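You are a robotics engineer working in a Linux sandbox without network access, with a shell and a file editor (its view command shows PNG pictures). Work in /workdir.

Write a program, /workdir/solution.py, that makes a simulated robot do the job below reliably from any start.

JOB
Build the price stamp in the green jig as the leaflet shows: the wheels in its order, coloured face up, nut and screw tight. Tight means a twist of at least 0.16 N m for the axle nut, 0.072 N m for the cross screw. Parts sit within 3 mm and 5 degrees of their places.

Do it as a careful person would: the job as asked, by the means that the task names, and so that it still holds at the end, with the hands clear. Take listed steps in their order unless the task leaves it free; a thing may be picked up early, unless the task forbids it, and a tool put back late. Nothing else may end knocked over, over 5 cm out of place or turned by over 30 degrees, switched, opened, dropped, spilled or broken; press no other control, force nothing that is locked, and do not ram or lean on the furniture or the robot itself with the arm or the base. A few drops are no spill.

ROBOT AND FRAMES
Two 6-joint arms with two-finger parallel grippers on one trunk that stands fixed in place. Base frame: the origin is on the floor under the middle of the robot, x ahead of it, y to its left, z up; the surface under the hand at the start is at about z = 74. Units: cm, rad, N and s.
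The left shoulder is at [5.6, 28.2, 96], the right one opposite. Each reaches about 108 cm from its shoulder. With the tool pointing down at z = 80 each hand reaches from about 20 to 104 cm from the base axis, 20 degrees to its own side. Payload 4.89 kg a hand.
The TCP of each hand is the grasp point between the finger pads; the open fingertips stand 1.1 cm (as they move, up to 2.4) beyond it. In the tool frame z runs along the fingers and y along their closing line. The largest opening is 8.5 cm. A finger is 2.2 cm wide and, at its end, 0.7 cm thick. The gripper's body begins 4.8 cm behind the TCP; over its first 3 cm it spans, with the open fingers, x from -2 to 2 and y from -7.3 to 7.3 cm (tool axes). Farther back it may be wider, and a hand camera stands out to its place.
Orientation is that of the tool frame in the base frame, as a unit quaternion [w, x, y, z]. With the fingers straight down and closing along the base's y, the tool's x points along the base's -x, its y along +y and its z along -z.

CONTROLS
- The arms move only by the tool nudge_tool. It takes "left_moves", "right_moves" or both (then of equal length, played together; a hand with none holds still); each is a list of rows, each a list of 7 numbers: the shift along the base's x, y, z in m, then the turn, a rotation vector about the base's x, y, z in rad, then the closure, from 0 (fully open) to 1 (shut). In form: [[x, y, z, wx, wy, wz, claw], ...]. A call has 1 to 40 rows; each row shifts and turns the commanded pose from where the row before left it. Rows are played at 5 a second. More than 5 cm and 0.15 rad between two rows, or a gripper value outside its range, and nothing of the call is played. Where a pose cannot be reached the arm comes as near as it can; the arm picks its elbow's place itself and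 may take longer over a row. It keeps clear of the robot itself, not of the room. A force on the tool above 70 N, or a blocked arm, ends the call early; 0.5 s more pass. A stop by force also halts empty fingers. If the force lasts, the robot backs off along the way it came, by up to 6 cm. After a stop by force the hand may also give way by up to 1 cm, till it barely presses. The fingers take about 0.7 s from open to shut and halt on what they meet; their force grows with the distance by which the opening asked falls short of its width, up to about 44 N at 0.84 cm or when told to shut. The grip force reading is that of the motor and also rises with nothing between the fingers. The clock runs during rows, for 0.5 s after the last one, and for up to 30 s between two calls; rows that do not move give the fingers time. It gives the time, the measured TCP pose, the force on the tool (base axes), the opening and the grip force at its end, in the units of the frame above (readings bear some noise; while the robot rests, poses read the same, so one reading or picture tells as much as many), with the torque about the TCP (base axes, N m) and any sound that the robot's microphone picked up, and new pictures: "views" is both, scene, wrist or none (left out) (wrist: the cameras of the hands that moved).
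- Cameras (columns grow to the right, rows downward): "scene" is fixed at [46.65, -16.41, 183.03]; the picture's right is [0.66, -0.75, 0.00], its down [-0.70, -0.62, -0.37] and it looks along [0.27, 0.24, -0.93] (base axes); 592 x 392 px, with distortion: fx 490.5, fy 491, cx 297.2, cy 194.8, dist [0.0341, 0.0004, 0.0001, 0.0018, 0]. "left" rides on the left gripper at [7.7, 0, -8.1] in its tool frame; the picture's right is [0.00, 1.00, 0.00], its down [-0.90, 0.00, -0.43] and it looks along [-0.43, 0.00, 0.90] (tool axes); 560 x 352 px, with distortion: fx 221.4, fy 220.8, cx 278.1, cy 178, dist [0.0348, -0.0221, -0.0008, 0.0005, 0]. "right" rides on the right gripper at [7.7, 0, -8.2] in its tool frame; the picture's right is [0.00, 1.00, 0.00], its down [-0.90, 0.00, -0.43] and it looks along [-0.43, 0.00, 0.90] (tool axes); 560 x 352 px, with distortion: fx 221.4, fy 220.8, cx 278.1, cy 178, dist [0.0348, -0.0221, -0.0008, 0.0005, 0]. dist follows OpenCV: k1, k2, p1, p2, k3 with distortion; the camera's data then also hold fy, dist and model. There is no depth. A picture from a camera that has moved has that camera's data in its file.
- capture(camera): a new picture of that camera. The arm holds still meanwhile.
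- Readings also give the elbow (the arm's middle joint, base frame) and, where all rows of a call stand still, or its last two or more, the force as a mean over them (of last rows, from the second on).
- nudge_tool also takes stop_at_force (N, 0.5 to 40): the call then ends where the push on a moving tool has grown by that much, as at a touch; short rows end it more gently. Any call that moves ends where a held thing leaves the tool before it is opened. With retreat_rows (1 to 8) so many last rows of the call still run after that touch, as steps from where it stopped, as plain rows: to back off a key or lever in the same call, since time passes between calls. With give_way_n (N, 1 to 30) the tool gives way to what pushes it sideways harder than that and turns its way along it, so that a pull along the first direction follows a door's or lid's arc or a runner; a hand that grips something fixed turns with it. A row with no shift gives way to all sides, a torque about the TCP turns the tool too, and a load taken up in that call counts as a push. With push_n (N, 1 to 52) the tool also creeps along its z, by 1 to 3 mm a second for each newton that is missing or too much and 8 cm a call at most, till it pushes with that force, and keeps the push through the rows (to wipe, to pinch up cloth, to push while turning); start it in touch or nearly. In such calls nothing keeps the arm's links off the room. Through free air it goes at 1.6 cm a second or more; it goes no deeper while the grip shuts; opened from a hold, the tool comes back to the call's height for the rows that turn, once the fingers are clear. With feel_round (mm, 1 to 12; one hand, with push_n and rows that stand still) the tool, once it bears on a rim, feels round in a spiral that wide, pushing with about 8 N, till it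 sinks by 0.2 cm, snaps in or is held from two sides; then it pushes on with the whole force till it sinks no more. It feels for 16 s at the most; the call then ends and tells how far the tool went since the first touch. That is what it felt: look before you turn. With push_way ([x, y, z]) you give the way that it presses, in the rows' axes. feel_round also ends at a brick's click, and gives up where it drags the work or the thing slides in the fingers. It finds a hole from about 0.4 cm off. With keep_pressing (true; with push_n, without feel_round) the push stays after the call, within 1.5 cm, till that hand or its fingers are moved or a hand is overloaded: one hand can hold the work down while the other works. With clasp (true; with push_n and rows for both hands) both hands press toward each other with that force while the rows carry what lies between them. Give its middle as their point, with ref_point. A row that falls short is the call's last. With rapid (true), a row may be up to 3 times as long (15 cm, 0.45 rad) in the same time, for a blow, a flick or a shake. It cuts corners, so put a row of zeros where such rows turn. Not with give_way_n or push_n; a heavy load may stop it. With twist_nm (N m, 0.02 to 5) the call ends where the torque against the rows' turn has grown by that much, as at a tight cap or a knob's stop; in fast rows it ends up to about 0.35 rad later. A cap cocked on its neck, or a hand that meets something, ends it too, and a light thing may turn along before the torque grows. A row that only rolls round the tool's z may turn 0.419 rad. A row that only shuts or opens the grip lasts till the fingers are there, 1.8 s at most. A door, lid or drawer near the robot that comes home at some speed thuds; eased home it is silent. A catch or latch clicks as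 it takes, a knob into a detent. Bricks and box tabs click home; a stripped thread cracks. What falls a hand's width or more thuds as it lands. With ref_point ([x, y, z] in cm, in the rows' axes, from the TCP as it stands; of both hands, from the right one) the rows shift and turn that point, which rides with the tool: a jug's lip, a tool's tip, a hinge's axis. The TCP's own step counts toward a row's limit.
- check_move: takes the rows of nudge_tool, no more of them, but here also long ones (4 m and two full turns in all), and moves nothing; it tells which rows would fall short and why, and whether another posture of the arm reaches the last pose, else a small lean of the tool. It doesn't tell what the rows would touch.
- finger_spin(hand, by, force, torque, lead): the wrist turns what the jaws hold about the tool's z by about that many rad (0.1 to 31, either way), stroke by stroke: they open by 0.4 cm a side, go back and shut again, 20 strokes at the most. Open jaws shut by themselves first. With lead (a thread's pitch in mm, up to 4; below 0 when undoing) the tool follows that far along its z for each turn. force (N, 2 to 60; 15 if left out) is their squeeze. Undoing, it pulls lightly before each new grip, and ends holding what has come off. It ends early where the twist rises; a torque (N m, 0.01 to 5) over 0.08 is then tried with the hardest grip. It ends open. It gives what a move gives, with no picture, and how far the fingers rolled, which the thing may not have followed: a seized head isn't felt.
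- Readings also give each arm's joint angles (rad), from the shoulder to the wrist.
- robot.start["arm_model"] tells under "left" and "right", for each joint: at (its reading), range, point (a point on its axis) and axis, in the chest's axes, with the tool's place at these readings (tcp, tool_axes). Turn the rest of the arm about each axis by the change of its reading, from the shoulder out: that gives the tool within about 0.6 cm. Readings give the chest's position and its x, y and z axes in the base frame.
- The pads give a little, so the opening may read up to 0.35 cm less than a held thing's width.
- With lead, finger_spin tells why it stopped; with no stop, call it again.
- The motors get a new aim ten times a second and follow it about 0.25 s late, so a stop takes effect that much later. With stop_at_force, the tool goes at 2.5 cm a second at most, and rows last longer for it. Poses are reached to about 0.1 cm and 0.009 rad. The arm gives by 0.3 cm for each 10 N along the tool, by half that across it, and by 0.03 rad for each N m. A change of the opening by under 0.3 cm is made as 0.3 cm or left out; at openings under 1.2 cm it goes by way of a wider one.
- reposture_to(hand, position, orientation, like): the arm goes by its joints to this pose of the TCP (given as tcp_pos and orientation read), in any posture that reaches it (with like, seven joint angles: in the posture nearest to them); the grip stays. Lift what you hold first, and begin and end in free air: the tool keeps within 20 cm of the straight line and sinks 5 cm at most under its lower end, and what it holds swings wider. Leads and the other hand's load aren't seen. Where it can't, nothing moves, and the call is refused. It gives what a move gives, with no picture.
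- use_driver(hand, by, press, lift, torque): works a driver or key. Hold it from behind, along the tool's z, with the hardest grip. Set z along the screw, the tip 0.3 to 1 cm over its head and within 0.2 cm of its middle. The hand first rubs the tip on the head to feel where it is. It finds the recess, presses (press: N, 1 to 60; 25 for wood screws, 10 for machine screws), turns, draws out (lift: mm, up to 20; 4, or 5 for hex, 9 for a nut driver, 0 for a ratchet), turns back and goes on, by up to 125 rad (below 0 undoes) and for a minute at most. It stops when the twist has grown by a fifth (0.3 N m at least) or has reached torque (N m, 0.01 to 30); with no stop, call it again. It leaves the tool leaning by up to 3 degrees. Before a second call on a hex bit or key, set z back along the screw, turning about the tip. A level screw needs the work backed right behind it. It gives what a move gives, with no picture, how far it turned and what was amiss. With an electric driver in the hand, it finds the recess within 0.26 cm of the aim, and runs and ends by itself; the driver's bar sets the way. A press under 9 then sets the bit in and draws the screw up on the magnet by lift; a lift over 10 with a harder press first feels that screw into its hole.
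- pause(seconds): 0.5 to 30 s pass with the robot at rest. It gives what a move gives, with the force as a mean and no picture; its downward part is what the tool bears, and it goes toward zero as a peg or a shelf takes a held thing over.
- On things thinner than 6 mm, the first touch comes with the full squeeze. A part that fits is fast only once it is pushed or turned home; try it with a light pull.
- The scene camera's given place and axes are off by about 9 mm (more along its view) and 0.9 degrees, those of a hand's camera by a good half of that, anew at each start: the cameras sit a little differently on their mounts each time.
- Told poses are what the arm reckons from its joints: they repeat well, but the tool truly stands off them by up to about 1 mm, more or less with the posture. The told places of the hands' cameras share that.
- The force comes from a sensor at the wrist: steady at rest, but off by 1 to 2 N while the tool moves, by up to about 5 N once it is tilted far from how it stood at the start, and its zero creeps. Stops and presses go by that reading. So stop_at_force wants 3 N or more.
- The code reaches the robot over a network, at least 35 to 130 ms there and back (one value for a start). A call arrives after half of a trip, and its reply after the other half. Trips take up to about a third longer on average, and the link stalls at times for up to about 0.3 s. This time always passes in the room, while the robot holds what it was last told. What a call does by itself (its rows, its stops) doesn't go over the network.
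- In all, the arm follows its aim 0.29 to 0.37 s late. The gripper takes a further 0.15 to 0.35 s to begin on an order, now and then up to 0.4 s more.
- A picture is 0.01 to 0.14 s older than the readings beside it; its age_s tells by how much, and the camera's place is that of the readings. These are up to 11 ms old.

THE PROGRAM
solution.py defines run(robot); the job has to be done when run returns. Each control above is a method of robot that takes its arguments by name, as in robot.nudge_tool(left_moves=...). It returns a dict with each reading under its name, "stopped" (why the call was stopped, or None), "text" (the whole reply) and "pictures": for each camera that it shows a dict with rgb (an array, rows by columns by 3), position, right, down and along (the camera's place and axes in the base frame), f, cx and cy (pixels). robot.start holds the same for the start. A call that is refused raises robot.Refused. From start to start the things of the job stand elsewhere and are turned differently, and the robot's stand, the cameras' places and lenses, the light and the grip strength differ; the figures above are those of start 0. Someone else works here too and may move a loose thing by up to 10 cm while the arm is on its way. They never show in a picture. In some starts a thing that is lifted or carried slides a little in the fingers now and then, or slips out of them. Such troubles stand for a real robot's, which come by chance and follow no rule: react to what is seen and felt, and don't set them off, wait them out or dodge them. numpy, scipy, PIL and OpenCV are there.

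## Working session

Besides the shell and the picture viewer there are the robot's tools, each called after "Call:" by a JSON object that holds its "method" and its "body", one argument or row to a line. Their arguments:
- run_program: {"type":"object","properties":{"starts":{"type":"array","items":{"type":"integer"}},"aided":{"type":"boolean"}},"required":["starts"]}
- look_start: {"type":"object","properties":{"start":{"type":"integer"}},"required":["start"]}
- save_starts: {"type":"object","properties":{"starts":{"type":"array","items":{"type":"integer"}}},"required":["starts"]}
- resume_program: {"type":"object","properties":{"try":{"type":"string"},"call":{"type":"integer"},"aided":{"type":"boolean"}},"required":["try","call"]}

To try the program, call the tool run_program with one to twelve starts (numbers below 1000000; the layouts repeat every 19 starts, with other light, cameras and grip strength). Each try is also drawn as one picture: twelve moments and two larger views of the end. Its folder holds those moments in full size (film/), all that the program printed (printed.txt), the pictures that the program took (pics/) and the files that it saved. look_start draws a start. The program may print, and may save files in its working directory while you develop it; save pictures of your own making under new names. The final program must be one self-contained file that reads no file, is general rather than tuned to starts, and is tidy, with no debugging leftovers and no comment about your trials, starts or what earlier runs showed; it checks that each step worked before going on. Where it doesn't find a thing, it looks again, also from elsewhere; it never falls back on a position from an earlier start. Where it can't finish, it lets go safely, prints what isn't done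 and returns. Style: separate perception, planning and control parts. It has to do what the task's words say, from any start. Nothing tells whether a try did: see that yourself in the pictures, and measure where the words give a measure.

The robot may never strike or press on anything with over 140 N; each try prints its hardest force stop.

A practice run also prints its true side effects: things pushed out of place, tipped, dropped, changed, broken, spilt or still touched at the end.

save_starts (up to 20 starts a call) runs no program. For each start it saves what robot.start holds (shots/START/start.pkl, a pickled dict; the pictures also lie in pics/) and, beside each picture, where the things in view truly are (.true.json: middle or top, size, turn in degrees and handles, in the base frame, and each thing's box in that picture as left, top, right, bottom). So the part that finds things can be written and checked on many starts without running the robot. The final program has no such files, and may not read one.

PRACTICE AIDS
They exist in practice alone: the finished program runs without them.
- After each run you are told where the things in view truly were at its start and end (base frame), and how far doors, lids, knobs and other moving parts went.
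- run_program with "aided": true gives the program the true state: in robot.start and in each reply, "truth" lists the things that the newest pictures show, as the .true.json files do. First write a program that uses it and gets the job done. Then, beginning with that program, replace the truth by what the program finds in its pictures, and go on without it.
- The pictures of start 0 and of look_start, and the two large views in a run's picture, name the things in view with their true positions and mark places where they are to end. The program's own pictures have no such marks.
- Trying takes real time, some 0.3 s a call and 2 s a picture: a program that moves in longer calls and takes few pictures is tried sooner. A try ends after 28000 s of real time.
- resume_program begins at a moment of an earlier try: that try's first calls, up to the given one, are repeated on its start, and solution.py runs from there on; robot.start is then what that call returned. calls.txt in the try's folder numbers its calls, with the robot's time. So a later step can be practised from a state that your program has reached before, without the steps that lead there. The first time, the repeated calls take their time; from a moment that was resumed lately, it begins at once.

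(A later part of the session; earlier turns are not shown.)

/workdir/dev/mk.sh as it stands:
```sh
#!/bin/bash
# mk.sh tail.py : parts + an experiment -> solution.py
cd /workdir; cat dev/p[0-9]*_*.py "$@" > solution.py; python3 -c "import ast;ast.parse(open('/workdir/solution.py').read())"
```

Call:
{"method": "run_program", "body": {
  "starts": [106,107,108,109,110,111,112,113,114,115,116,117]
}}

```text
start 106: the program ran to its end; ended at 2027 s after 907 calls; force stops 0; side effects: none; picture: runs/046_start106/film.png
truly, at the start (base frame, cm): axle plate middle [50.7, 3.7, 78.2], turned -177.0 degrees; handle block middle [76.9, 13.8, 76.8], turned 129.0 degrees; cover plate middle [53.2, -9.4, 75.5], turned -86.0 degrees; type wheel middle [61.8, 61.0, 74.4], turned 57.0 degrees; spacer middle [75.2, 49.7, 75.5], turned -89.0 degrees; type wheel middle [59.6, 20.5, 74.4], turned 173.0 degrees; spacer middle [75.3, 43.9, 75.5], turned -89.0 degrees; type wheel middle [67.5, 40.7, 74.9], turned 166.0 degrees; spacer middle [75.4, 38.1, 75.5], turned -89.0 degrees; type wheel middle [48.2, 15.8, 74.4], turned 123.0 degrees; spacer middle [75.6, 32.3, 75.5], turned -89.0 degrees; type wheel middle [96.0, 47.0, 74.4], turned -153.0 degrees; axle nut middle [65.4, 2.8, 74.7], turned 153.0 degrees; cross screw middle [69.9, -23.9, 74.8], turned -48.0 degrees; frame tray middle [60.1, -15.4, 75.1], turned -86.0 degrees; stubby screwdriver middle [53.9, -20.8, 76.1], turned -86.0 degrees
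truly, at the end (base frame, cm): axle plate middle [69.8, 16.2, 79.2], turned -90.0 degrees; handle block middle [69.9, 11.1, 78.5], turned -89.0 degrees; cover plate middle [69.8, 16.2, 81.8], turned -91.0 degrees; type wheel middle [69.8, 18.5, 75.8], turned -95.0 degrees; type wheel middle [69.9, 18.5, 77.1], turned 99.0 degrees; type wheel middle [69.8, 18.5, 78.4], turned 41.0 degrees; type wheel middle [69.8, 18.6, 79.7], turned 50.0 degrees; type wheel middle [69.8, 18.6, 81.0], turned 170.0 degrees; axle nut middle [69.8, 18.5, 82.7], turned 96.0 degrees; cross screw middle [69.8, 14.2, 81.5], turned -89.0 degrees; stubby screwdriver middle [54.1, -20.9, 76.1], turned -88.0 degrees; letter s block middle [62.0, -42.9, 75.7], turned -94.0 degrees; letter y block middle [62.0, -48.3, 75.7], turned -90.0 degrees; frame tray middle [60.1, -15.4, 75.1], turned -86.0 degrees; type wheel tray middle [67.8, 40.8, 74.8], turned -89.0 degrees; letter t block middle [68.8, -42.9, 75.7], turned -86.0 degrees
yellow wheel: it is no longer where it was seen; trying again
cross screw: the fingers did not shut on the part as planned; trying again
cross screw: it slipped out of the fingers; trying again
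The stamp is built.

start 107: the program ran to its end; ended at 789 s after 311 calls; force stops 0; side effects: none; picture: runs/046_start107/film.png
truly, at the start (base frame, cm): axle plate middle [79.8, -11.0, 78.2], turned 10.0 degrees; handle block middle [70.6, -3.1, 76.5], turned 75.0 degrees; cover plate middle [69.3, -20.9, 75.5], turned -85.0 degrees; type wheel middle [106.3, 31.4, 74.4], turned -37.0 degrees; spacer middle [75.8, 37.7, 75.5], turned -91.0 degrees; type wheel middle [93.1, 45.2, 74.4], turned -168.0 degrees; spacer middle [75.7, 31.9, 75.5], turned -91.0 degrees; type wheel middle [68.9, 11.4, 74.4], turned -3.0 degrees; spacer middle [75.6, 26.1, 75.5], turned -91.0 degrees; type wheel middle [89.4, 33.9, 74.4], turned 69.0 degrees; spacer middle [75.5, 20.3, 75.5], turned -91.0 degrees; type wheel middle [87.9, 16.7, 74.4], turned 54.0 degrees; axle nut middle [93.8, -26.8, 74.7], turned -26.0 degrees; cross screw middle [79.8, -36.4, 74.9], turned -107.0 degrees; type wheel tray middle [68.0, 29.1, 74.8], turned -91.0 degrees; stubby screwdriver middle [70.3, -32.3, 76.1], turned -85.0 degrees
truly, at the end (base frame, cm): axle plate middle [79.8, 6.2, 79.2], turned -90.0 degrees; handle block middle [74.6, -5.1, 75.4], turned 97.0 degrees; cover plate middle [69.3, -21.0, 75.5], turned -85.0 degrees; type wheel middle [106.3, 31.4, 74.4], turned -37.0 degrees; spacer middle [75.8, 37.7, 75.5], turned -91.0 degrees; type wheel middle [93.1, 45.2, 74.4], turned -168.0 degrees; spacer middle [75.7, 31.9, 75.5], turned -91.0 degrees; type wheel middle [68.9, 11.4, 74.4], turned -3.0 degrees; spacer middle [75.6, 26.1, 75.5], turned -91.0 degrees; type wheel middle [89.4, 33.9, 74.4], turned 69.0 degrees; spacer middle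 [75.5, 20.3, 75.5], turned -91.0 degrees; type wheel middle [87.9, 16.7, 74.4], turned 54.0 degrees; axle nut middle [93.8, -26.8, 74.7], turned -26.0 degrees; cross screw middle [79.9, -36.6, 74.8], turned -54.0 degrees; type wheel tray middle [68.0, 29.1, 74.8], turned -91.0 degrees; stubby screwdriver middle [70.3, -32.5, 76.1], turned -85.0 degrees
axle plate: it slipped out of the fingers; trying again
handle block: it slipped out of the fingers; trying again
handle block: it lies where no hand can take it; trying again
handle block: it lies where no hand can take it; trying again
handle block: it lies where no hand can take it; trying again
handle block: it lies where no hand can take it; trying again
handle block: it lies where no hand can take it; trying again
handle block: it lies where no hand can take it; trying again
handle block: it lies where no hand can take it; trying again
handle block: it lies where no hand can take it; trying again
handle block: it lies where no hand can take it; trying again
handle block: it lies where no hand can take it; trying again
handle block: it lies where no hand can take it; trying again
handle block: it lies where no hand can take it; trying again
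handle block: it lies where no hand can take it; trying again
Stopped: the handle block could not be fitted. Not done: handle block, red wheel, spacer, blue wheel, spacer, blue wheel, spacer, yellow wheel, spacer, yellow wheel, cover plate, axle nut, cross screw, screwdriver, squaring the handle.

start 108: the program ran to its end; ended at 2092 s after 897 calls; force stops 0; side effects: none; picture: runs/046_start108/film.png
truly, at the start (base frame, cm): axle plate middle [52.0, -3.0, 78.2], turned -74.0 degrees; handle block middle [83.6, -33.5, 76.5], turned -152.0 degrees; cover plate middle [54.9, -20.6, 75.5], turned -75.0 degrees; type wheel middle [73.0, 12.8, 74.4], turned -12.0 degrees; spacer middle [73.4, 40.9, 75.5], turned -94.0 degrees; type wheel middle [55.5, 13.6, 74.4], turned 49.0 degrees; spacer middle [72.9, 35.1, 75.5], turned -94.0 degrees; type wheel middle [47.7, 43.1, 74.4], turned -52.0 degrees; spacer middle [72.5, 29.3, 75.5], turned -94.0 degrees; type wheel middle [72.3, -0.6, 74.4], turned -157.0 degrees; spacer middle [72.1, 23.6, 75.5], turned -94.0 degrees; type wheel middle [43.4, 10.3, 74.4], turned -134.0 degrees; axle nut middle [60.6, -22.8, 75.2], turned -1.0 degrees; cross screw middle [65.6, -12.6, 74.8], turned 66.0 degrees; stubby screwdriver middle [58.0, -31.7, 76.1], turned -75.0 degrees; frame tray middle [62.9, -25.1, 75.1], turned -75.0 degrees
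truly, at the end (base frame, cm): axle plate middle [64.8, 6.2, 79.2], turned -91.0 degrees; handle block middle [64.8, 1.1, 78.5], turned -89.0 degrees; cover plate middle [64.8, 6.2, 81.8], turned -90.0 degrees; type wheel middle [64.8, 8.5, 75.8], turned -85.0 degrees; type wheel middle [64.9, 8.5, 77.1], turned -71.0 degrees; type wheel middle [64.8, 8.5, 78.4], turned -163.0 degrees; type wheel middle [64.8, 8.5, 81.0], turned 134.0 degrees; type wheel middle [64.8, 8.5, 79.7], turned 95.0 degrees; axle nut middle [64.8, 8.5, 82.7], turned -4.0 degrees; cross screw middle [64.8, 4.2, 81.5], turned 95.0 degrees; stubby screwdriver middle [58.3, -31.6, 76.1], turned -76.0 degrees; frame tray middle [62.9, -25.1, 75.1], turned -74.0 degrees; type wheel tray middle [65.2, 32.8, 74.8], turned -94.0 degrees; letter s block middle [57.0, -52.9, 75.7], turned -94.0 degrees; letter y block middle [57.0, -58.3, 75.7], turned -90.0 degrees; letter t block middle [63.8, -52.9, 75.7], turned -86.0 degrees
cross screw: it slipped out of the fingers; trying again
cross screw: it slipped out of the fingers; trying again
cross screw: it slipped out of the fingers; trying again
cross screw: it slipped out of the fingers; trying again
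The stamp is built.

start 109: the program ran to its end; ended at 1917 s after 814 calls; force stops 0; side effects: none; picture: runs/046_start109/film.png
truly, at the start (base frame, cm): axle plate middle [69.9, -29.6, 78.7], turned 66.0 degrees; handle block middle [70.7, -6.8, 76.5], turned -126.0 degrees; cover plate middle [62.3, -22.4, 75.5], turned -101.0 degrees; type wheel middle [65.2, 5.1, 74.4], turned 87.0 degrees; spacer middle [86.8, 31.6, 75.5], turned -89.0 degrees; type wheel middle [69.9, 44.4, 74.4], turned 145.0 degrees; spacer middle [86.9, 25.8, 75.5], turned -89.0 degrees; type wheel middle [105.0, 32.2, 74.4], turned 57.0 degrees; spacer middle [86.9, 20.0, 75.5], turned -89.0 degrees; type wheel middle [76.6, 13.2, 74.9], turned -32.0 degrees; spacer middle [87.0, 14.2, 75.5], turned -89.0 degrees; type wheel middle [61.4, 13.6, 74.4], turned 72.0 degrees; axle nut middle [78.1, -27.1, 75.2], turned -84.0 degrees; cross screw middle [63.3, -40.1, 74.9], turned -122.0 degrees; stubby screwdriver middle [60.2, -33.7, 76.1], turned -101.0 degrees; frame tray middle [67.5, -30.0, 75.1], turned -101.0 degrees
truly, at the end (base frame, cm): axle plate middle [79.8, 1.2, 79.2], turned -91.0 degrees; handle block middle [79.9, -4.0, 78.5], turned -89.0 degrees; cover plate middle [79.8, 1.2, 81.8], turned -91.0 degrees; type wheel middle [79.9, 3.5, 75.8], turned -70.0 degrees; type wheel middle [79.9, 3.4, 77.1], turned 38.0 degrees; type wheel middle [79.8, 3.4, 78.4], turned -83.0 degrees; type wheel middle [79.9, 3.5, 79.7], turned -19.0 degrees; type wheel middle [79.8, 3.4, 81.0], turned -35.0 degrees; axle nut middle [79.8, 3.5, 82.7], turned -166.0 degrees; cross screw middle [79.8, -0.8, 81.5], turned -89.0 degrees; stubby screwdriver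 middle [60.3, -33.8, 76.1], turned -101.0 degrees; frame tray middle [67.5, -30.0, 75.1], turned -100.0 degrees
blue wheel: it is no longer where it was seen; trying again
The stamp is built.

start 110: the program ran to its end; ended at 1850 s after 751 calls; force stops 0; side effects: none; picture: runs/046_start110/film.png
truly, at the start (base frame, cm): axle plate middle [56.7, -19.1, 78.2], turned -85.0 degrees; handle block middle [92.0, -28.4, 76.5], turned 63.0 degrees; cover plate middle [67.3, -16.0, 75.5], turned -90.0 degrees; type wheel middle [66.1, 33.7, 74.9], turned 105.0 degrees; spacer middle [82.6, 37.4, 75.5], turned -90.0 degrees; type wheel middle [85.6, 44.1, 74.4], turned -95.0 degrees; spacer middle [82.6, 31.6, 75.5], turned -90.0 degrees; type wheel middle [55.5, 28.3, 74.4], turned 93.0 degrees; spacer middle [82.6, 25.8, 75.5], turned -90.0 degrees; type wheel middle [51.5, 18.0, 74.4], turned 125.0 degrees; spacer middle [82.7, 20.0, 75.5], turned -90.0 degrees; type wheel middle [66.5, 11.5, 74.4], turned -166.0 degrees; axle nut middle [84.3, 2.7, 74.7], turned -57.0 degrees; cross screw middle [67.8, 0.3, 74.4], turned -51.0 degrees; stubby screwdriver middle [67.3, -27.5, 76.1], turned -90.0 degrees; type wheel tray middle [75.0, 28.7, 74.8], turned -90.0 degrees
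truly, at the end (base frame, cm): axle plate middle [74.8, 6.2, 79.2], turned -90.0 degrees; handle block middle [74.8, 1.1, 78.5], turned -91.0 degrees; cover plate middle [74.8, 6.2, 81.8], turned -89.0 degrees; type wheel middle [74.9, 8.5, 75.8], turned 17.0 degrees; type wheel middle [74.9, 8.5, 78.4], turned 88.0 degrees; type wheel middle [74.8, 8.5, 77.1], turned -3.0 degrees; type wheel middle [74.9, 8.5, 79.7], turned 49.0 degrees; type wheel middle [74.8, 8.6, 81.0], turned 150.0 degrees; axle nut middle [74.8, 8.5, 82.7], turned -150.0 degrees; cross screw middle [74.9, 4.2, 81.5], turned -151.0 degrees; stubby screwdriver middle [67.4, -27.5, 76.1], turned -91.0 degrees; letter s block middle [67.0, -52.9, 75.7], turned -94.0 degrees; type wheel tray middle [75.0, 28.7, 74.8], turned -90.0 degrees; frame tray middle [73.8, -22.5, 75.1], turned -90.0 degrees; letter y block middle [67.0, -58.3, 75.7], turned -90.0 degrees
cover plate: it slipped out of the fingers; trying again
The stamp is built.

start 111: the program ran to its end; ended at 1757 s after 716 calls; force stops 0; side effects: none; picture: runs/046_start111/film.png
truly, at the start (base frame, cm): axle plate middle [87.6, -28.0, 78.2], turned -86.0 degrees; handle block middle [60.7, -3.5, 76.5], turned -24.0 degrees; cover plate middle [63.8, -20.6, 75.5], turned -83.0 degrees; type wheel middle [51.9, 11.9, 74.4], turned -83.0 degrees; spacer middle [81.6, 40.4, 75.5], turned -88.0 degrees; type wheel middle [68.7, 22.8, 74.9], turned 81.0 degrees; spacer middle [81.8, 34.6, 75.5], turned -88.0 degrees; type wheel middle [57.0, 36.3, 74.4], turned -44.0 degrees; spacer middle [82.1, 28.8, 75.5], turned -88.0 degrees; type wheel middle [83.8, 12.9, 74.4], turned 62.0 degrees; spacer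 middle [82.3, 23.0, 75.5], turned -88.0 degrees; type wheel middle [97.1, 35.8, 74.4], turned -153.0 degrees; axle nut middle [84.8, -7.9, 74.7], turned 152.0 degrees; cross screw middle [67.4, -21.8, 74.9], turned 74.0 degrees; type wheel tray middle [74.3, 31.4, 74.8], turned -88.0 degrees; stubby screwdriver middle [65.3, -32.0, 76.1], turned -83.0 degrees
truly, at the end (base frame, cm): axle plate middle [74.8, 6.2, 79.2], turned -90.0 degrees; handle block middle [74.9, 1.1, 78.5], turned -90.0 degrees; cover plate middle [74.8, 6.2, 81.8], turned -89.0 degrees; type wheel middle [74.9, 8.5, 75.8], turned -157.0 degrees; type wheel middle [74.8, 8.5, 77.1], turned -99.0 degrees; type wheel middle [74.9, 8.5, 78.4], turned -111.0 degrees; type wheel middle [74.8, 8.5, 79.7], turned 64.0 degrees; type wheel middle [74.9, 8.6, 81.0], turned 171.0 degrees; axle nut middle [74.8, 8.5, 82.7], turned 94.0 degrees; cross screw middle [74.9, 4.2, 81.5], turned -127.0 degrees; stubby screwdriver middle [65.5, -32.1, 76.1], turned -84.0 degrees; frame tray middle [71.1, -26.2, 75.1], turned -83.0 degrees; type wheel tray middle [74.3, 31.4, 74.8], turned -88.0 degrees; letter y block middle [67.0, -58.3, 75.7], turned -90.0 degrees
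yellow wheel: it slipped out of the fingers; trying again
The stamp is built.

start 112: the program ran to its end; ended at 1947 s after 831 calls; force stops 0; side effects: none; picture: runs/046_start112/film.png
truly, at the start (base frame, cm): axle plate middle [55.8, -24.2, 78.7], turned 119.0 degrees; handle block middle [69.8, -25.0, 76.7], turned -133.0 degrees; cover plate middle [47.2, -19.0, 75.5], turned -69.0 degrees; type wheel middle [60.3, 18.7, 74.9], turned 147.0 degrees; spacer middle [76.4, 34.2, 75.5], turned -90.0 degrees; type wheel middle [66.7, 43.0, 74.4], turned -179.0 degrees; spacer middle [76.4, 28.4, 75.5], turned -90.0 degrees; type wheel middle [77.9, -9.2, 74.4], turned -81.0 degrees; spacer middle [76.4, 22.6, 75.5], turned -90.0 degrees; type wheel middle [88.2, 37.1, 74.4], turned 30.0 degrees; spacer middle [76.4, 16.8, 75.5], turned -90.0 degrees; axle nut middle [59.5, -13.1, 75.2], turned -70.0 degrees; cross screw middle [77.1, -49.0, 74.3], turned -81.0 degrees; frame tray middle [55.6, -22.7, 75.1], turned -69.0 degrees; stubby screwdriver middle [51.4, -29.7, 76.1], turned -69.0 degrees; type wheel tray middle [68.8, 25.5, 74.8], turned -90.0 degrees
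truly, at the end (base frame, cm): axle plate middle [69.8, 1.2, 79.2], turned -90.0 degrees; handle block middle [69.8, -3.9, 78.5], turned -90.0 degrees; cover plate middle [69.8, 1.2, 81.8], turned -89.0 degrees; type wheel middle [69.9, 3.5, 75.8], turned 66.0 degrees; type wheel middle [69.8, 3.5, 78.4], turned 1.0 degrees; type wheel middle [69.9, 3.5, 77.1], turned -159.0 degrees; type wheel middle [69.8, 3.5, 81.0], turned -5.0 degrees; type wheel middle [69.8, 3.5, 79.7], turned -17.0 degrees; axle nut middle [69.8, 3.5, 82.7], turned -116.0 degrees; cross screw middle [69.8, -0.8, 81.5], turned -149.0 degrees; stubby screwdriver middle [51.1, -29.8, 76.1], turned -76.0 degrees; frame tray middle [55.7, -20.4, 75.1], turned -63.0 degrees; type wheel tray middle [68.8, 25.5, 74.8], turned -90.0 degrees; letter s block middle [62.0, -57.9, 75.7], turned -94.0 degrees; letter y block middle [62.0, -63.3, 75.7], turned -90.0 degrees
screwdriver: it slipped out of the fingers; trying again
screwdriver: the right arm was held up on its way; trying again
The stamp is built.

start 113: the program ran to its end; ended at 1870 s after 799 calls; force stops 0; side effects: none; picture: runs/046_start113/film.png
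truly, at the start (base frame, cm): axle plate middle [89.8, -29.0, 78.2], turned 129.0 degrees; handle block middle [80.8, -3.5, 76.9], turned 134.0 degrees; cover plate middle [67.3, -16.0, 75.5], turned -90.0 degrees; type wheel middle [54.4, 8.9, 74.4], turned 38.0 degrees; spacer middle [78.3, 42.4, 75.5], turned -96.0 degrees; type wheel middle [97.6, 38.4, 74.4], turned -126.0 degrees; spacer middle [77.7, 36.6, 75.5], turned -96.0 degrees; type wheel middle [83.6, 13.8, 74.4], turned 97.0 degrees; spacer middle [77.1, 30.9, 75.5], turned -96.0 degrees; type wheel middle [66.2, -2.1, 74.4], turned -153.0 degrees; spacer middle [76.4, 25.1, 75.5], turned -96.0 degrees; type wheel middle [64.3, 15.3, 74.4], turned 65.0 degrees; axle nut middle [55.9, 2.0, 74.7], turned -158.0 degrees; cross screw middle [84.9, -41.0, 74.4], turned 90.0 degrees; type wheel tray middle [69.8, 34.6, 74.8], turned -96.0 degrees; stubby screwdriver middle [67.3, -27.5, 76.1], turned -90.0 degrees
truly, at the end (base frame, cm): axle plate middle [74.8, 6.2, 79.2], turned -90.0 degrees; handle block middle [74.8, 1.1, 78.5], turned -91.0 degrees; cover plate middle [74.9, 6.2, 81.8], turned -89.0 degrees; type wheel middle [74.8, 8.5, 75.8], turned 35.0 degrees; type wheel middle [74.8, 8.5, 78.4], turned 96.0 degrees; type wheel middle [74.8, 8.5, 77.1], turned 32.0 degrees; type wheel middle [74.8, 8.5, 81.0], turned 168.0 degrees; type wheel middle [74.8, 8.5, 79.7], turned -34.0 degrees; axle nut middle [74.8, 8.5, 82.7], turned 131.0 degrees; cross screw middle [74.9, 4.2, 81.5], turned -14.0 degrees; stubby screwdriver middle [67.4, -27.4, 76.1], turned -92.0 degrees; type wheel tray middle [69.8, 34.6, 74.8], turned -96.0 degrees; frame tray middle [73.8, -22.5, 75.1], turned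 -90.0 degrees; letter y block middle [67.0, -58.3, 75.7], turned -90.0 degrees
cross screw: it slipped out of the fingers; trying again
The stamp is built.

start 114: the program ran to its end; ended at 1924 s after 814 calls; force stops 0; side effects: none; picture: runs/046_start114/film.png
truly, at the start (base frame, cm): axle plate middle [66.3, 1.4, 78.2], turned 71.0 degrees; handle block middle [78.2, -40.8, 76.5], turned 143.0 degrees; cover plate middle [72.3, -16.0, 75.5], turned -90.0 degrees; type wheel middle [54.4, 20.3, 74.4], turned -22.0 degrees; spacer middle [86.4, 39.2, 75.5], turned -90.0 degrees; type wheel middle [86.4, 13.9, 74.4], turned -33.0 degrees; spacer middle [86.4, 33.4, 75.5], turned -90.0 degrees; type wheel middle [64.8, 10.4, 74.4], turned -62.0 degrees; spacer middle [86.4, 27.6, 75.5], turned -90.0 degrees; type wheel middle [75.6, 25.6, 74.9], turned 166.0 degrees; spacer middle [86.4, 21.8, 75.5], turned -90.0 degrees; type wheel middle [77.1, 38.5, 74.9], turned -127.0 degrees; axle nut middle [98.8, -22.4, 74.7], turned 62.0 degrees; cross screw middle [78.6, -8.4, 74.3], turned -65.0 degrees; stubby screwdriver middle [72.3, -27.5, 76.1], turned -90.0 degrees; frame tray middle [78.8, -22.5, 75.1], turned -90.0 degrees
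truly, at the end (base frame, cm): axle plate middle [79.8, 6.2, 79.2], turned -90.0 degrees; handle block middle [79.9, 1.1, 78.5], turned -90.0 degrees; cover plate middle [79.8, 6.2, 81.8], turned -90.0 degrees; type wheel middle [79.8, 8.5, 75.8], turned -99.0 degrees; type wheel middle [79.8, 8.5, 78.4], turned 160.0 degrees; type wheel middle [79.8, 8.5, 77.1], turned -138.0 degrees; type wheel middle [79.8, 8.5, 79.7], turned 39.0 degrees; type wheel middle [79.8, 8.5, 81.0], turned -173.0 degrees; axle nut middle [79.8, 8.5, 82.7], turned 21.0 degrees; cross screw middle [79.9, 4.2, 81.5], turned -125.0 degrees; stubby screwdriver middle [72.4, -27.7, 76.1], turned -92.0 degrees; letter s block middle [72.0, -52.9, 75.7], turned -94.0 degrees
The stamp is built.

start 115: the program ran to its end; ended at 2100 s after 892 calls; force stops 0; side effects: none; picture: runs/046_start115/film.png
truly, at the start (base frame, cm): axle plate middle [74.8, -13.3, 78.7], turned -76.0 degrees; handle block middle [54.1, 2.8, 76.5], turned -123.0 degrees; cover plate middle [69.3, -8.6, 75.5], turned -91.0 degrees; type wheel middle [84.0, 12.5, 74.4], turned 117.0 degrees; spacer middle [81.4, 44.2, 75.5], turned -90.0 degrees; type wheel middle [100.1, 37.3, 74.4], turned 114.0 degrees; spacer middle [81.4, 38.4, 75.5], turned -90.0 degrees; type wheel middle [64.8, 12.6, 74.4], turned -137.0 degrees; spacer middle [81.4, 32.6, 75.5], turned -90.0 degrees; type wheel middle [66.5, 34.4, 74.9], turned -14.0 degrees; spacer middle [81.4, 26.8, 75.5], turned -90.0 degrees; type wheel middle [80.2, 56.9, 74.4], turned -114.0 degrees; axle nut middle [80.4, -33.5, 74.7], turned -59.0 degrees; cross screw middle [59.2, -32.3, 74.3], turned 126.0 degrees; type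 wheel tray middle [73.8, 35.5, 74.8], turned -90.0 degrees; stubby screwdriver middle [69.1, -20.1, 76.1], turned -91.0 degrees
truly, at the end (base frame, cm): axle plate middle [74.8, 11.2, 79.2], turned -90.0 degrees; handle block middle [74.9, 6.1, 78.5], turned -90.0 degrees; cover plate middle [74.8, 11.2, 81.8], turned -89.0 degrees; type wheel middle [74.8, 13.5, 75.8], turned -43.0 degrees; type wheel middle [74.8, 13.5, 78.4], turned -39.0 degrees; type wheel middle [74.8, 13.6, 77.1], turned -174.0 degrees; type wheel middle [74.8, 13.5, 79.7], turned -126.0 degrees; type wheel middle [74.9, 13.5, 81.0], turned 70.0 degrees; axle nut middle [74.8, 13.5, 82.7], turned -151.0 degrees; cross screw middle [74.9, 9.3, 81.5], turned -118.0 degrees; letter s block middle [67.0, -47.9, 75.7], turned -94.0 degrees; stubby screwdriver middle [69.3, -20.1, 76.1], turned -92.0 degrees; type wheel tray middle [73.8, 35.5, 74.8], turned -90.0 degrees; letter t block middle [73.8, -47.9, 75.7], turned -86.0 degrees; letter h block middle [67.0, -58.7, 75.7], turned -86.0 degrees
blue wheel: it slipped out of the fingers; trying again
screwdriver: it slipped out of the fingers; trying again
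The stamp is built.

start 116: the program ran to its end; ended at 2085 s after 907 calls; force stops 0; side effects: none; picture: runs/046_start116/film.png
truly, at the start (base frame, cm): axle plate middle [65.0, -15.8, 78.7], turned -78.0 degrees; handle block middle [75.6, 14.8, 76.9], turned -148.0 degrees; cover plate middle [58.8, -16.8, 75.5], turned -78.0 degrees; type wheel middle [62.5, 33.2, 74.9], turned 91.0 degrees; spacer middle [76.4, 44.2, 75.5], turned -90.0 degrees; type wheel middle [44.2, 24.1, 74.4], turned 119.0 degrees; spacer middle [76.4, 38.4, 75.5], turned -90.0 degrees; type wheel middle [51.7, 14.4, 74.4], turned -161.0 degrees; spacer middle [76.4, 32.6, 75.5], turned -90.0 degrees; type wheel middle [60.3, 16.1, 74.4], turned -137.0 degrees; spacer middle [76.4, 26.8, 75.5], turned -90.0 degrees; type wheel middle [81.8, 56.7, 74.4], turned -13.0 degrees; axle nut middle [60.9, 1.8, 74.7], turned 110.0 degrees; cross screw middle [93.0, -16.5, 74.4], turned -12.0 degrees; type wheel tray middle [68.8, 35.5, 74.8], turned -90.0 degrees; frame tray middle [66.5, -21.8, 75.1], turned -78.0 degrees
truly, at the end (base frame, cm): axle plate middle [69.8, 11.2, 79.2], turned -90.0 degrees; handle block middle [69.9, 6.1, 78.5], turned -90.0 degrees; cover plate middle [69.8, 11.2, 81.8], turned -90.0 degrees; type wheel middle [69.8, 13.5, 75.8], turned -82.0 degrees; type wheel middle [69.8, 13.5, 77.1], turned 23.0 degrees; type wheel middle [69.8, 13.5, 78.4], turned 73.0 degrees; type wheel middle [69.8, 13.5, 79.7], turned 109.0 degrees; type wheel middle [69.8, 13.5, 81.0], turned -171.0 degrees; axle nut middle [69.8, 13.5, 82.7], turned 50.0 degrees; cross screw middle [69.8, 9.2, 81.5], turned -85.0 degrees; stubby screwdriver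 middle [60.9, -28.1, 76.1], turned -78.0 degrees; letter s block middle [62.0, -47.9, 75.7], turned -94.0 degrees; frame tray middle [66.5, -21.8, 75.1], turned -78.0 degrees; type wheel tray middle [68.8, 35.5, 74.8], turned -90.0 degrees; letter y block middle [62.0, -53.3, 75.7], turned -90.0 degrees; letter t block middle [68.8, -47.9, 75.7], turned -86.0 degrees
red wheel: it is no longer where it was seen; trying again
The stamp is built.

start 117: the program ran to its end; ended at 909 s after 393 calls; force stops 0; side effects: none; picture: runs/046_start117/film.png
truly, at the start (base frame, cm): axle plate middle [54.9, -10.2, 78.2], turned -164.0 degrees; handle block middle [73.6, -28.7, 77.0], turned -119.0 degrees; cover plate middle [63.5, -16.6, 75.5], turned -92.0 degrees; type wheel middle [86.1, 39.3, 74.4], turned -48.0 degrees; spacer middle [73.6, 44.0, 75.5], turned -89.0 degrees; type wheel middle [74.7, 20.1, 74.4], turned -73.0 degrees; spacer middle [73.7, 38.2, 75.5], turned -89.0 degrees; type wheel middle [51.7, -1.1, 74.4], turned 88.0 degrees; spacer middle [73.8, 32.4, 75.5], turned -89.0 degrees; type wheel middle [59.8, 1.5, 74.4], turned -148.0 degrees; spacer middle [73.9, 26.6, 75.5], turned -89.0 degrees; type wheel middle [52.4, 9.5, 74.4], turned -82.0 degrees; axle nut middle [65.9, -41.8, 74.7], turned -29.0 degrees; cross screw middle [67.1, -27.8, 74.8], turned -111.0 degrees; stubby screwdriver middle [63.1, -28.1, 76.1], turned -92.0 degrees; frame tray middle [69.7, -23.4, 75.1], turned -92.0 degrees
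truly, at the end (base frame, cm): axle plate middle [69.8, 5.9, 79.4], turned -90.0 degrees; handle block middle [73.6, -28.7, 77.0], turned -119.0 degrees; cover plate middle [63.5, -16.6, 75.5], turned -92.0 degrees; type wheel middle [86.1, 39.3, 74.4], turned -48.0 degrees; spacer middle [73.6, 44.0, 75.5], turned -89.0 degrees; type wheel middle [74.7, 20.1, 74.4], turned -73.0 degrees; spacer middle [73.7, 38.2, 75.5], turned -89.0 degrees; type wheel middle [51.7, -1.1, 74.4], turned 88.0 degrees; spacer middle [73.8, 32.4, 75.5], turned -89.0 degrees; type wheel middle [59.8, 1.5, 74.4], turned -148.0 degrees; spacer middle [73.9, 26.6, 75.5], turned -89.0 degrees; type wheel middle [52.4, 9.5, 74.4], turned -82.0 degrees; axle nut middle [65.9, -41.8, 74.7], turned -29.0 degrees; cross screw middle [67.1, -27.8, 74.8], turned -111.0 degrees; stubby screwdriver middle [63.1, -28.1, 76.1], turned -92.0 degrees; type wheel tray middle [66.2, 35.2, 74.8], turned -89.0 degrees
axle plate: it slipped out of the fingers; trying again
Stopped: no axle plate was found. Not done: axle plate, handle block, red wheel, spacer, blue wheel, spacer, blue wheel, spacer, yellow wheel, spacer, yellow wheel, cover plate, axle nut, cross screw, screwdriver, squaring the handle.
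```

```bash
cd /workdir; md5sum solution.py; ls runs/046_start107 runs/046_start107/film; ls runs/046_start107/pics | tail -20; cat runs/046_start107/calls.txt | sed -n 150,260p | cut -c1-170
```

```text
eae850eeb1bdf42ba0004259eec1c8b1  solution.py
runs/046_start107:
calls.txt
film
film.png
pics
printed.txt
solution.py

runs/046_start107/film:
00_0s.png
01_25s.png
02_53s.png
03_92s.png
04_129s.png
05_175s.png
06_246s.png
07_314s.png
08_393s.png
09_519s.png
10_662s.png
11_789s.png
335_right.json
335_right.png
337_right.json
337_right.png
340_right.json
340_right.png
342_right.json
342_right.png
344_right.json
344_right.png
346_right.json
346_right.png
348_right.json
348_right.png
350_right.json
350_right.png
352_right.json
352_right.png
355_right.json
355_right.png
150 338.2 s nudge_tool
151 340.3 s nudge_tool
152 341.9 s nudge_tool
153 343.1 s nudge_tool
154 344.4 s nudge_tool
155 345.7 s nudge_tool
156 346.9 s nudge_tool
157 347.2 s capture
158 352.1 s nudge_tool
159 353.9 s nudge_tool
160 355.8 s nudge_tool
161 362.0 s nudge_tool
162 366.0 s nudge_tool
163 366.2 s capture
164 367.9 s nudge_tool
165 369.1 s nudge_tool
166 370.3 s nudge_tool
167 371.6 s nudge_tool
168 380.4 s nudge_tool
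169 382.6 s nudge_tool
170 384.4 s nudge_tool
171 386.7 s nudge_tool
172 387.9 s nudge_tool
173 390.1 s nudge_tool
174 392.8 s nudge_tool
175 392.9 s capture
176 396.2 s nudge_tool
177 396.3 s capture
178 400.2 s nudge_tool
179 400.4 s capture
180 403.6 s nudge_tool
181 403.8 s capture
182 409.9 s nudge_tool
183 411.9 s nudge_tool
184 413.2 s nudge_tool
185 415.3 s nudge_tool
186 416.5 s nudge_tool
187 417.7 s nudge_tool
188 418.9 s nudge_tool
189 420.2 s nudge_tool
190 420.3 s capture
191 425.2 s nudge_tool
192 427.0 s nudge_tool
193 428.8 s nudge_tool
194 430.4 s nudge_tool
195 432.2 s nudge_tool
196 433.2 s nudge_tool
197 435.5 s nudge_tool
198 438.3 s nudge_tool
199 438.5 s capture
200 441.7 s nudge_tool
201 441.9 s capture
202 446.8 s nudge_tool
203 449.2 s nudge_tool
204 449.4 s capture
205 452.6 s nudge_tool
206 452.8 s capture
207 458.8 s nudge_tool
208 459.0 s capture
209 462.2 s nudge_tool
210 462.4 s capture
211 468.4 s nudge_tool
212 468.5 s capture
213 473.0 s nudge_tool
214 473.1 s capture
215 483.4 s nudge_tool
216 483.5 s capture
217 486.8 s nudge_tool
218 486.9 s capture
219 493.6 s nudge_tool
220 493.8 s capture
221 498.2 s nudge_tool
222 498.4 s capture
223 508.5 s nudge_tool
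224 508.7 s capture
225 511.9 s nudge_tool
226 512.1 s capture
227 519.1 s nudge_tool
228 519.2 s capture
229 523.7 s nudge_tool
230 523.8 s capture
231 534.8 s nudge_tool
232 534.9 s capture
233 538.2 s nudge_tool
234 538.3 s capture
235 544.2 s nudge_tool
236 544.4 s capture
237 548.8 s nudge_tool
238 549.0 s capture
239 560.7 s nudge_tool
240 560.9 s capture
241 564.1 s nudge_tool
242 564.2 s capture
243 570.8 s nudge_tool
244 571.0 s capture
245 575.4 s nudge_tool
246 575.6 s capture
247 585.6 s nudge_tool
248 585.7 s capture
249 589.0 s nudge_tool
250 589.1 s capture
251 594.7 s nudge_tool
252 594.9 s capture
253 599.3 s nudge_tool
254 599.5 s capture
255 609.4 s nudge_tool
256 609.6 s capture
257 612.9 s nudge_tool
258 613.0 s capture
259 619.2 s nudge_tool
260 619.3 s capture
```

View /workdir/runs/046_start107/film.png

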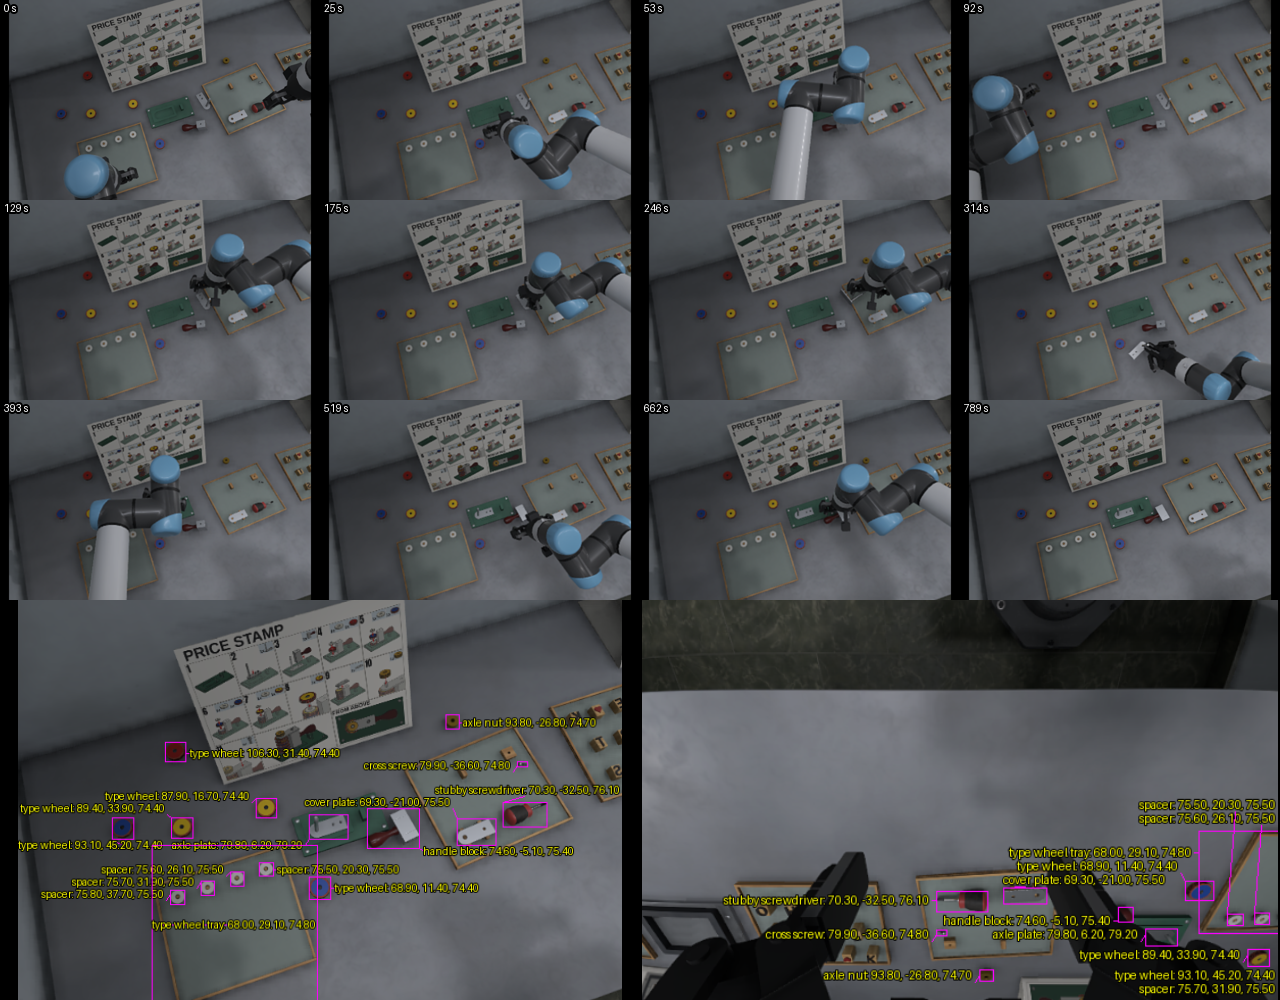

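View /workdir/runs/046_start117/film.png

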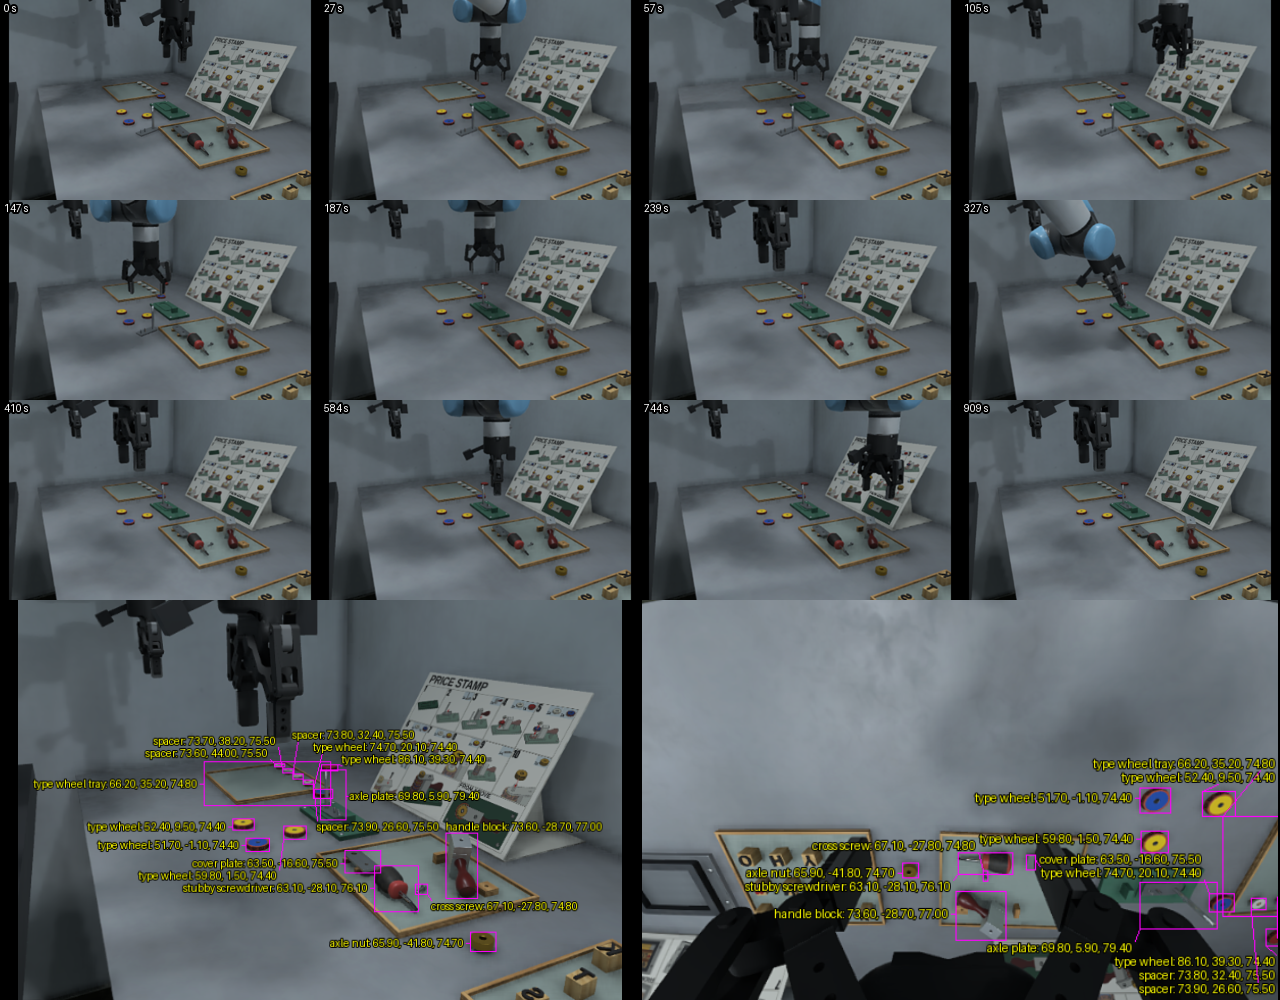

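```bash
cd /workdir; ls runs/046_start107/pics/*.png | tr '\n' ' ' | sed 's#runs/046_start107/pics/##g'; echo; ls runs/046_start117/pics/*.png | tr '\n' ' ' | sed 's#runs/046_start117/pics/##g'; echo; cat runs/046_start107/pics/355_right.json | head -50; grep -n capture runs/046_start117/calls.txt | awk '{printf "%s@%s ", $1,$2}'; cat tmp/rs.sh; cat tmp/v.py; sed -n 30,80p dev/util.py
```

```text
000_left.png 000_right.png 000_scene.png 003_left.png 006_left.png 009_right.png 012_right.png 015_right.png 017_right.png 019_right.png 022_right.png 024_right.png 027_right.png 030_right.png 032_right.png 036_left.png 039_left.png 041_left.png 043_left.png 046_left.png 048_left.png 051_left.png 053_left.png 056_left.png 058_left.png 061_left.png 063_left.png 066_left.png 068_left.png 071_left.png 075_right.png 077_right.png 079_right.png 082_right.png 084_right.png 086_right.png 089_right.png 091_right.png 094_right.png 096_right.png 098_right.png 101_right.png 110_right.png 121_right.png 123_right.png 126_right.png 128_right.png 131_right.png 133_right.png 135_right.png 137_right.png 140_right.png 142_right.png 144_right.png 146_right.png 149_right.png 151_right.png 161_right.png 175_right.png 177_right.png 187_left.png 194_left.png 208_left.png 210_left.png 212_left.png 214_left.png 224_left.png 234_left.png 236_left.png 239_right.png 241_right.png 243_right.png 246_right.png 248_right.png 250_right.png 252_right.png 255_right.png 257_right.png 259_right.png 261_right.png 263_right.png 266_right.png 268_right.png 270_right.png 272_right.png 274_right.png 277_right.png 279_right.png 281_right.png 283_right.png 285_right.png 288_right.png 290_right.png 292_right.png 294_right.png 296_right.png 298_right.png 301_right.png 303_right.png 305_right.png 307_right.png 309_right.png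 311_right.png 314_right.png 316_right.png 318_right.png 320_right.png 322_right.png 324_right.png 326_right.png 329_right.png 331_right.png 333_right.png 335_right.png 337_right.png 340_right.png 342_right.png 344_right.png 346_right.png 348_right.png 350_right.png 352_right.png 355_right.png 
000_left.png 000_right.png 000_scene.png 003_left.png 006_left.png 009_right.png 012_right.png 014_right.png 017_right.png 019_right.png 021_right.png 024_right.png 026_right.png 029_right.png 031_right.png 035_left.png 037_left.png 040_left.png 042_left.png 045_left.png 047_left.png 050_left.png 052_left.png 055_left.png 057_left.png 060_left.png 062_left.png 064_left.png 067_left.png 069_left.png 073_right.png 075_right.png 078_right.png 080_right.png 082_right.png 085_right.png 088_right.png 090_right.png 093_right.png 095_right.png 097_right.png 100_right.png 109_right.png 121_right.png 124_right.png 126_right.png 128_right.png 131_right.png 133_right.png 135_right.png 138_right.png 141_right.png 145_right.png 147_right.png 149_right.png 153_left.png 155_left.png 158_left.png 160_left.png 162_left.png 164_left.png 167_left.png 169_left.png 173_right.png 175_right.png 178_right.png 182_right.png 184_right.png 186_right.png 188_right.png 191_right.png 193_right.png 195_right.png 197_right.png 199_right.png 202_right.png 204_right.png 206_right.png 208_right.png 210_right.png 212_right.png 215_left.png 217_left.png 220_left.png 222_left.png 224_left.png 226_left.png 230_right.png 232_right.png 234_right.png 236_right.png 238_right.png 241_right.png 244_right.png 247_right.png 249_right.png 252_right.png 254_right.png 256_right.png 259_right.png 261_right.png 263_right.png 265_right.png 267_right.png 269_right.png 273_right.png 276_right.png 278_right.png 280_right.png 282_right.png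 284_right.png 286_right.png 288_right.png 292_left.png 294_left.png 296_left.png 298_left.png 300_left.png 302_left.png 306_right.png 308_right.png 310_right.png 312_right.png 314_right.png 316_right.png 319_right.png 323_right.png 325_right.png 327_right.png 329_right.png 331_right.png 334_right.png 336_right.png 339_right.png 342_right.png 344_right.png 346_right.png 349_right.png 351_right.png 354_right.png 357_right.png 359_right.png 361_right.png 363_right.png 365_right.png 368_right.png 370_right.png 372_right.png 374_right.png 377_left.png 379_left.png 381_left.png 383_left.png 385_left.png 387_left.png 390_right.png 393_right.png 395_right.png 397_right.png 399_right.png 401_right.png 403_right.png 405_right.png 407_right.png 409_right.png 411_right.png 413_right.png 416_right.png 418_right.png 420_right.png 422_right.png 425_right.png 427_right.png 429_right.png 431_right.png 433_right.png 435_right.png 437_right.png 439_right.png 
{"position": [70.98, -21.3, 89.26], "right": [-0.9767, 0.2146, 0.0003], "down": [0.1362, 0.6188, 0.7736], "along": [0.1658, 0.7557, -0.6336], "f": 221.4, "cx": 278.1, "cy": 178.0, "fy": 220.8, "dist": [0.0348, -0.0221, -0.0008, 0.0005, 0], "model": "radial", "age_s": 0.016}3:3@3.8 5:5@6.3 8:8@10.3 10:10@12.8 12:12@17.6 14:14@19.5 16:16@21.8 18:18@23.6 20:20@27.3 22:22@29.6 24:24@35.5 26:26@37.8 29:29@47.6 31:31@49.4 33:33@51.5 35:35@53.4 37:37@57.1 39:39@59.3 41:41@65.2 43:43@67.5 45:45@77.4 47:47@80.3 49:49@82.6 51:51@85.1 53:53@87.3 55:55@90.2 57:57@94.1 60:60@100.5 62:62@102.8 64:64@104.9 66:66@106.7 68:68@108.6 70:70@111.1 72:72@123.0 74:74@126.3 76:76@137.2 78:78@140.4 80:80@143.9 82:82@147.2 90:90@161.0 100:100@183.5 102:102@186.8 104:104@192.4 106:106@195.7 108:108@200.7 110:110@204.0 112:112@208.4 114:114@211.7 117:117@220.6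 120:120@226.7 122:122@231.1 124:124@234.3 127:127@241.4 129:129@244.7 131:131@273.5 133:133@276.8 135:135@281.8 137:137@285.1 139:139@289.8 141:141@293.1 144:144@310.5 146:146@313.8 149:149@323.0 152:152@329.2 154:154@334.8 156:156@338.1 158:158@343.9 160:160@347.2 162:162@352.9 164:164@356.2 166:166@361.1 168:168@364.4 170:170@369.2 172:172@371.5 174:174@373.6 176:176@375.5 178:178@377.5 180:180@380.0 183:183@384.3 185:185@386.5 187:187@389.0 189:189@391.3 191:191@394.1 193:193@398.0 196:196@412.5 198:198@415.7 200:200@421.0 202:202@424.3 204:204@428.9 206:206@432.2 209:209@441.2 212:212@447.2 214:214@454.7 216:216@457.9 218:218@463.0 220:220@466.3 222:222@499.3 224:224@502.6 226:226@508.0 228:228@511.6 230:230@517.3 232:232@521.0 235:235@528.2 238:238@534.8 240:240@542.2 242:242@544.5 244:244@546.6 246:246@548.4 248:248@550.3 250:250@552.8 253:253@556.6 255:255@558.8 257:257@561.3 259:259@563.6 261:261@566.4 263:263@570.3 266:266@584.0 268:268@587.3 270:270@592.8 272:272@596.0 274:274@600.3 276:276@603.6 279:279@612.2 282:282@618.2 284:284@623.3 286:286@626.6 288:288@632.0 290:290@635.3 292:292@668.7 294:294@672.4 297:297@679.6 300:300@686.0 302:302@696.3 304:304@700.0 306:306@705.9 308:308@709.5 311:311@716.4 314:314@721.4 316:316@730.9 318:318@734.6 320:320@738.9 322:322@741.4 324:324@743.6 326:326@745.5 328:328@747.4 330:330@749.8 333:333@754.6 335:335@756.9 337:337@759.4 339:339@761.6 341:341@764.5 343:343@768.4 346:346@780.9 348:348@784.2 350:350@789.3 352:352@792.5 354:354@797.6 356:356@800.9 358:358@805.3 360:360@808.6 362:362@813.5 364:364@816.7 366:366@822.0 368:368@825.3 370:370@829.8 372:372@833.1 374:374@866.5 376:376@870.2 378:378@875.7 380:380@879.3 382:382@884.6 384:384@887.9 386:386@892.1 388:388@895.8 390:390@901.4 392:392@905.0 #!/bin/bash
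# rs.sh RUNFOLDER CALL [tails]: build solution.py that goes on from that checkpoint
cd /workdir; printf "\nRESUME='/workdir/runs/$1/ck%04d.pkl'\n" $2 > tmp/res.py; ls runs/$1/ck$(printf %04d $2).pkl; shift; shift; dev/mk.sh tmp/dbg.py tmp/res.py "$@"
# v.py RUN n n n ... : grid of the saved views -> tmp/a.png
exec(open('/workdir/dev/util.py').read())
d=glob.glob('/workdir/runs/%s*'%sys.argv[1])[0]
ims=[np.ascontiguousarray(ld(d+'/w%04d.pkl'%int(n)).rgb[::-1,::-1]) for n in sys.argv[2:]]
grid(ims,min(len(ims),2 if len(ims)<5 else 3),'/workdir/tmp/a.png')
    for b in bodies:
        F=v.tool@b.frame if held else b.frame
        p,_=seen_outline(v,b.shape,F); uvs.append(v.project(apply(F,p)))
    uv=np.vstack(uvs)
    if len(uv)==0: uv=v.project(apply(F,b.shape.corners))
    c=(uv.min(0)+uv.max(0))/2; h=half or (uv.max(0)-uv.min(0)).max()/2+pad; k=size/2/h
    im=cv2.warpAffine(v.rgb*gain,np.array([[k,0,size/2-k*c[0]],[0,k,size/2-k*c[1]]]),(size,size),flags=cv2.INTER_CUBIC)
    im=np.clip(im,0,255).astype(np.uint8)
    for p in (uv-c)*k+size/2: cv2.circle(im,tuple(np.round(p).astype(int).tolist()),1,(255,0,255),-1)
    return np.ascontiguousarray(im[::-1,::-1])
def show(F): return '%s yaw %.2f lean %.2f'%(F[:3,3],np.degrees(yaw_of(F)),np.degrees(lean_of(F)))
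def ld(f):
    d=pickle.load(open(f,'rb')); v=View.__new__(View); m=Mount.__new__(Mount); m.true=d['true']; m.told=d['told']
    v.rgb=d['rgb'].astype(np.float32); v.mount=m; v.size=np.array(v.rgb.shape[1::-1]); v.cache={}
    for k in ('tool','opening','focal','centre','dist'): setattr(v,k,d[k])
    v.brightness=float(np.median(v.rgb[:v.size[1]*2//3:4,::4])); v.load=d.get('load'); v.truth=d.get('truth')
    return v
def run_views(folder,tag='',ms=None):
    s=pickle.load(open(folder+'/start.pkl','rb'))
    ms=ms or {h:Mount(qpose(s,h),s['pictures'][h]) for h in ('left','right')}
    out=[]
    for f in sorted(glob.glob(folder+'/v[0-9]*_%s*.pkl'%tag)):
        d=pickle.load(open(f,'rb')); h=d['hand']; L=d['last']
        v=View(d,ms[h],L[h+'_tcp_pos'],L[h+'_opening']); v.hand=h; v.truth=d.get('truth') or []; v.tag=os.path.basename(f)[5:-4]; v.file=f; out.append(v)
    return out,ms,s
def folder_of(S): return glob.glob('/workdir/runs/01[45]_start%d'%S)[0]
def truth_of(S):
    seen={}
    for f in sorted(glob.glob(f'/workdir/shots/{S}/pics/*.true.json')):
        for t in json.load(open(f))['things']: seen[(t['name'],tuple(t['centre']))]=t
    return list(seen.values())
def calibrated(S):
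    vs,ms,s=run_views(folder_of(S)); c=pickle.load(open('/workdir/tmp/cal.pkl','rb'))[S]
    for h in ms: ms[h].true=c[h][0]
    return vs,c['left'][1],s
```

```bash
cd /workdir; python3 - <<'E'
import cv2,numpy as np
def g(fs,out):
    ims=[cv2.imread(f)[::-1,::-1] for f in fs]
    ims=[np.clip(i*1.5,0,255).astype(np.uint8) for i in ims]
    cv2.imwrite(out,np.vstack([np.hstack(ims[i:i+2]) for i in range(0,len(ims),2)]))
g(['runs/046_start107/pics/%s.png'%n for n in ('348_right','350_right','352_right','355_right','234_left','236_left')],'tmp/a.png')
g(['runs/046_start117/pics/%s.png'%n for n in ('109_right','121_right','124_right','126_right','128_right','131_right')],'tmp/b.png')
E
```

```text
(no output)
```

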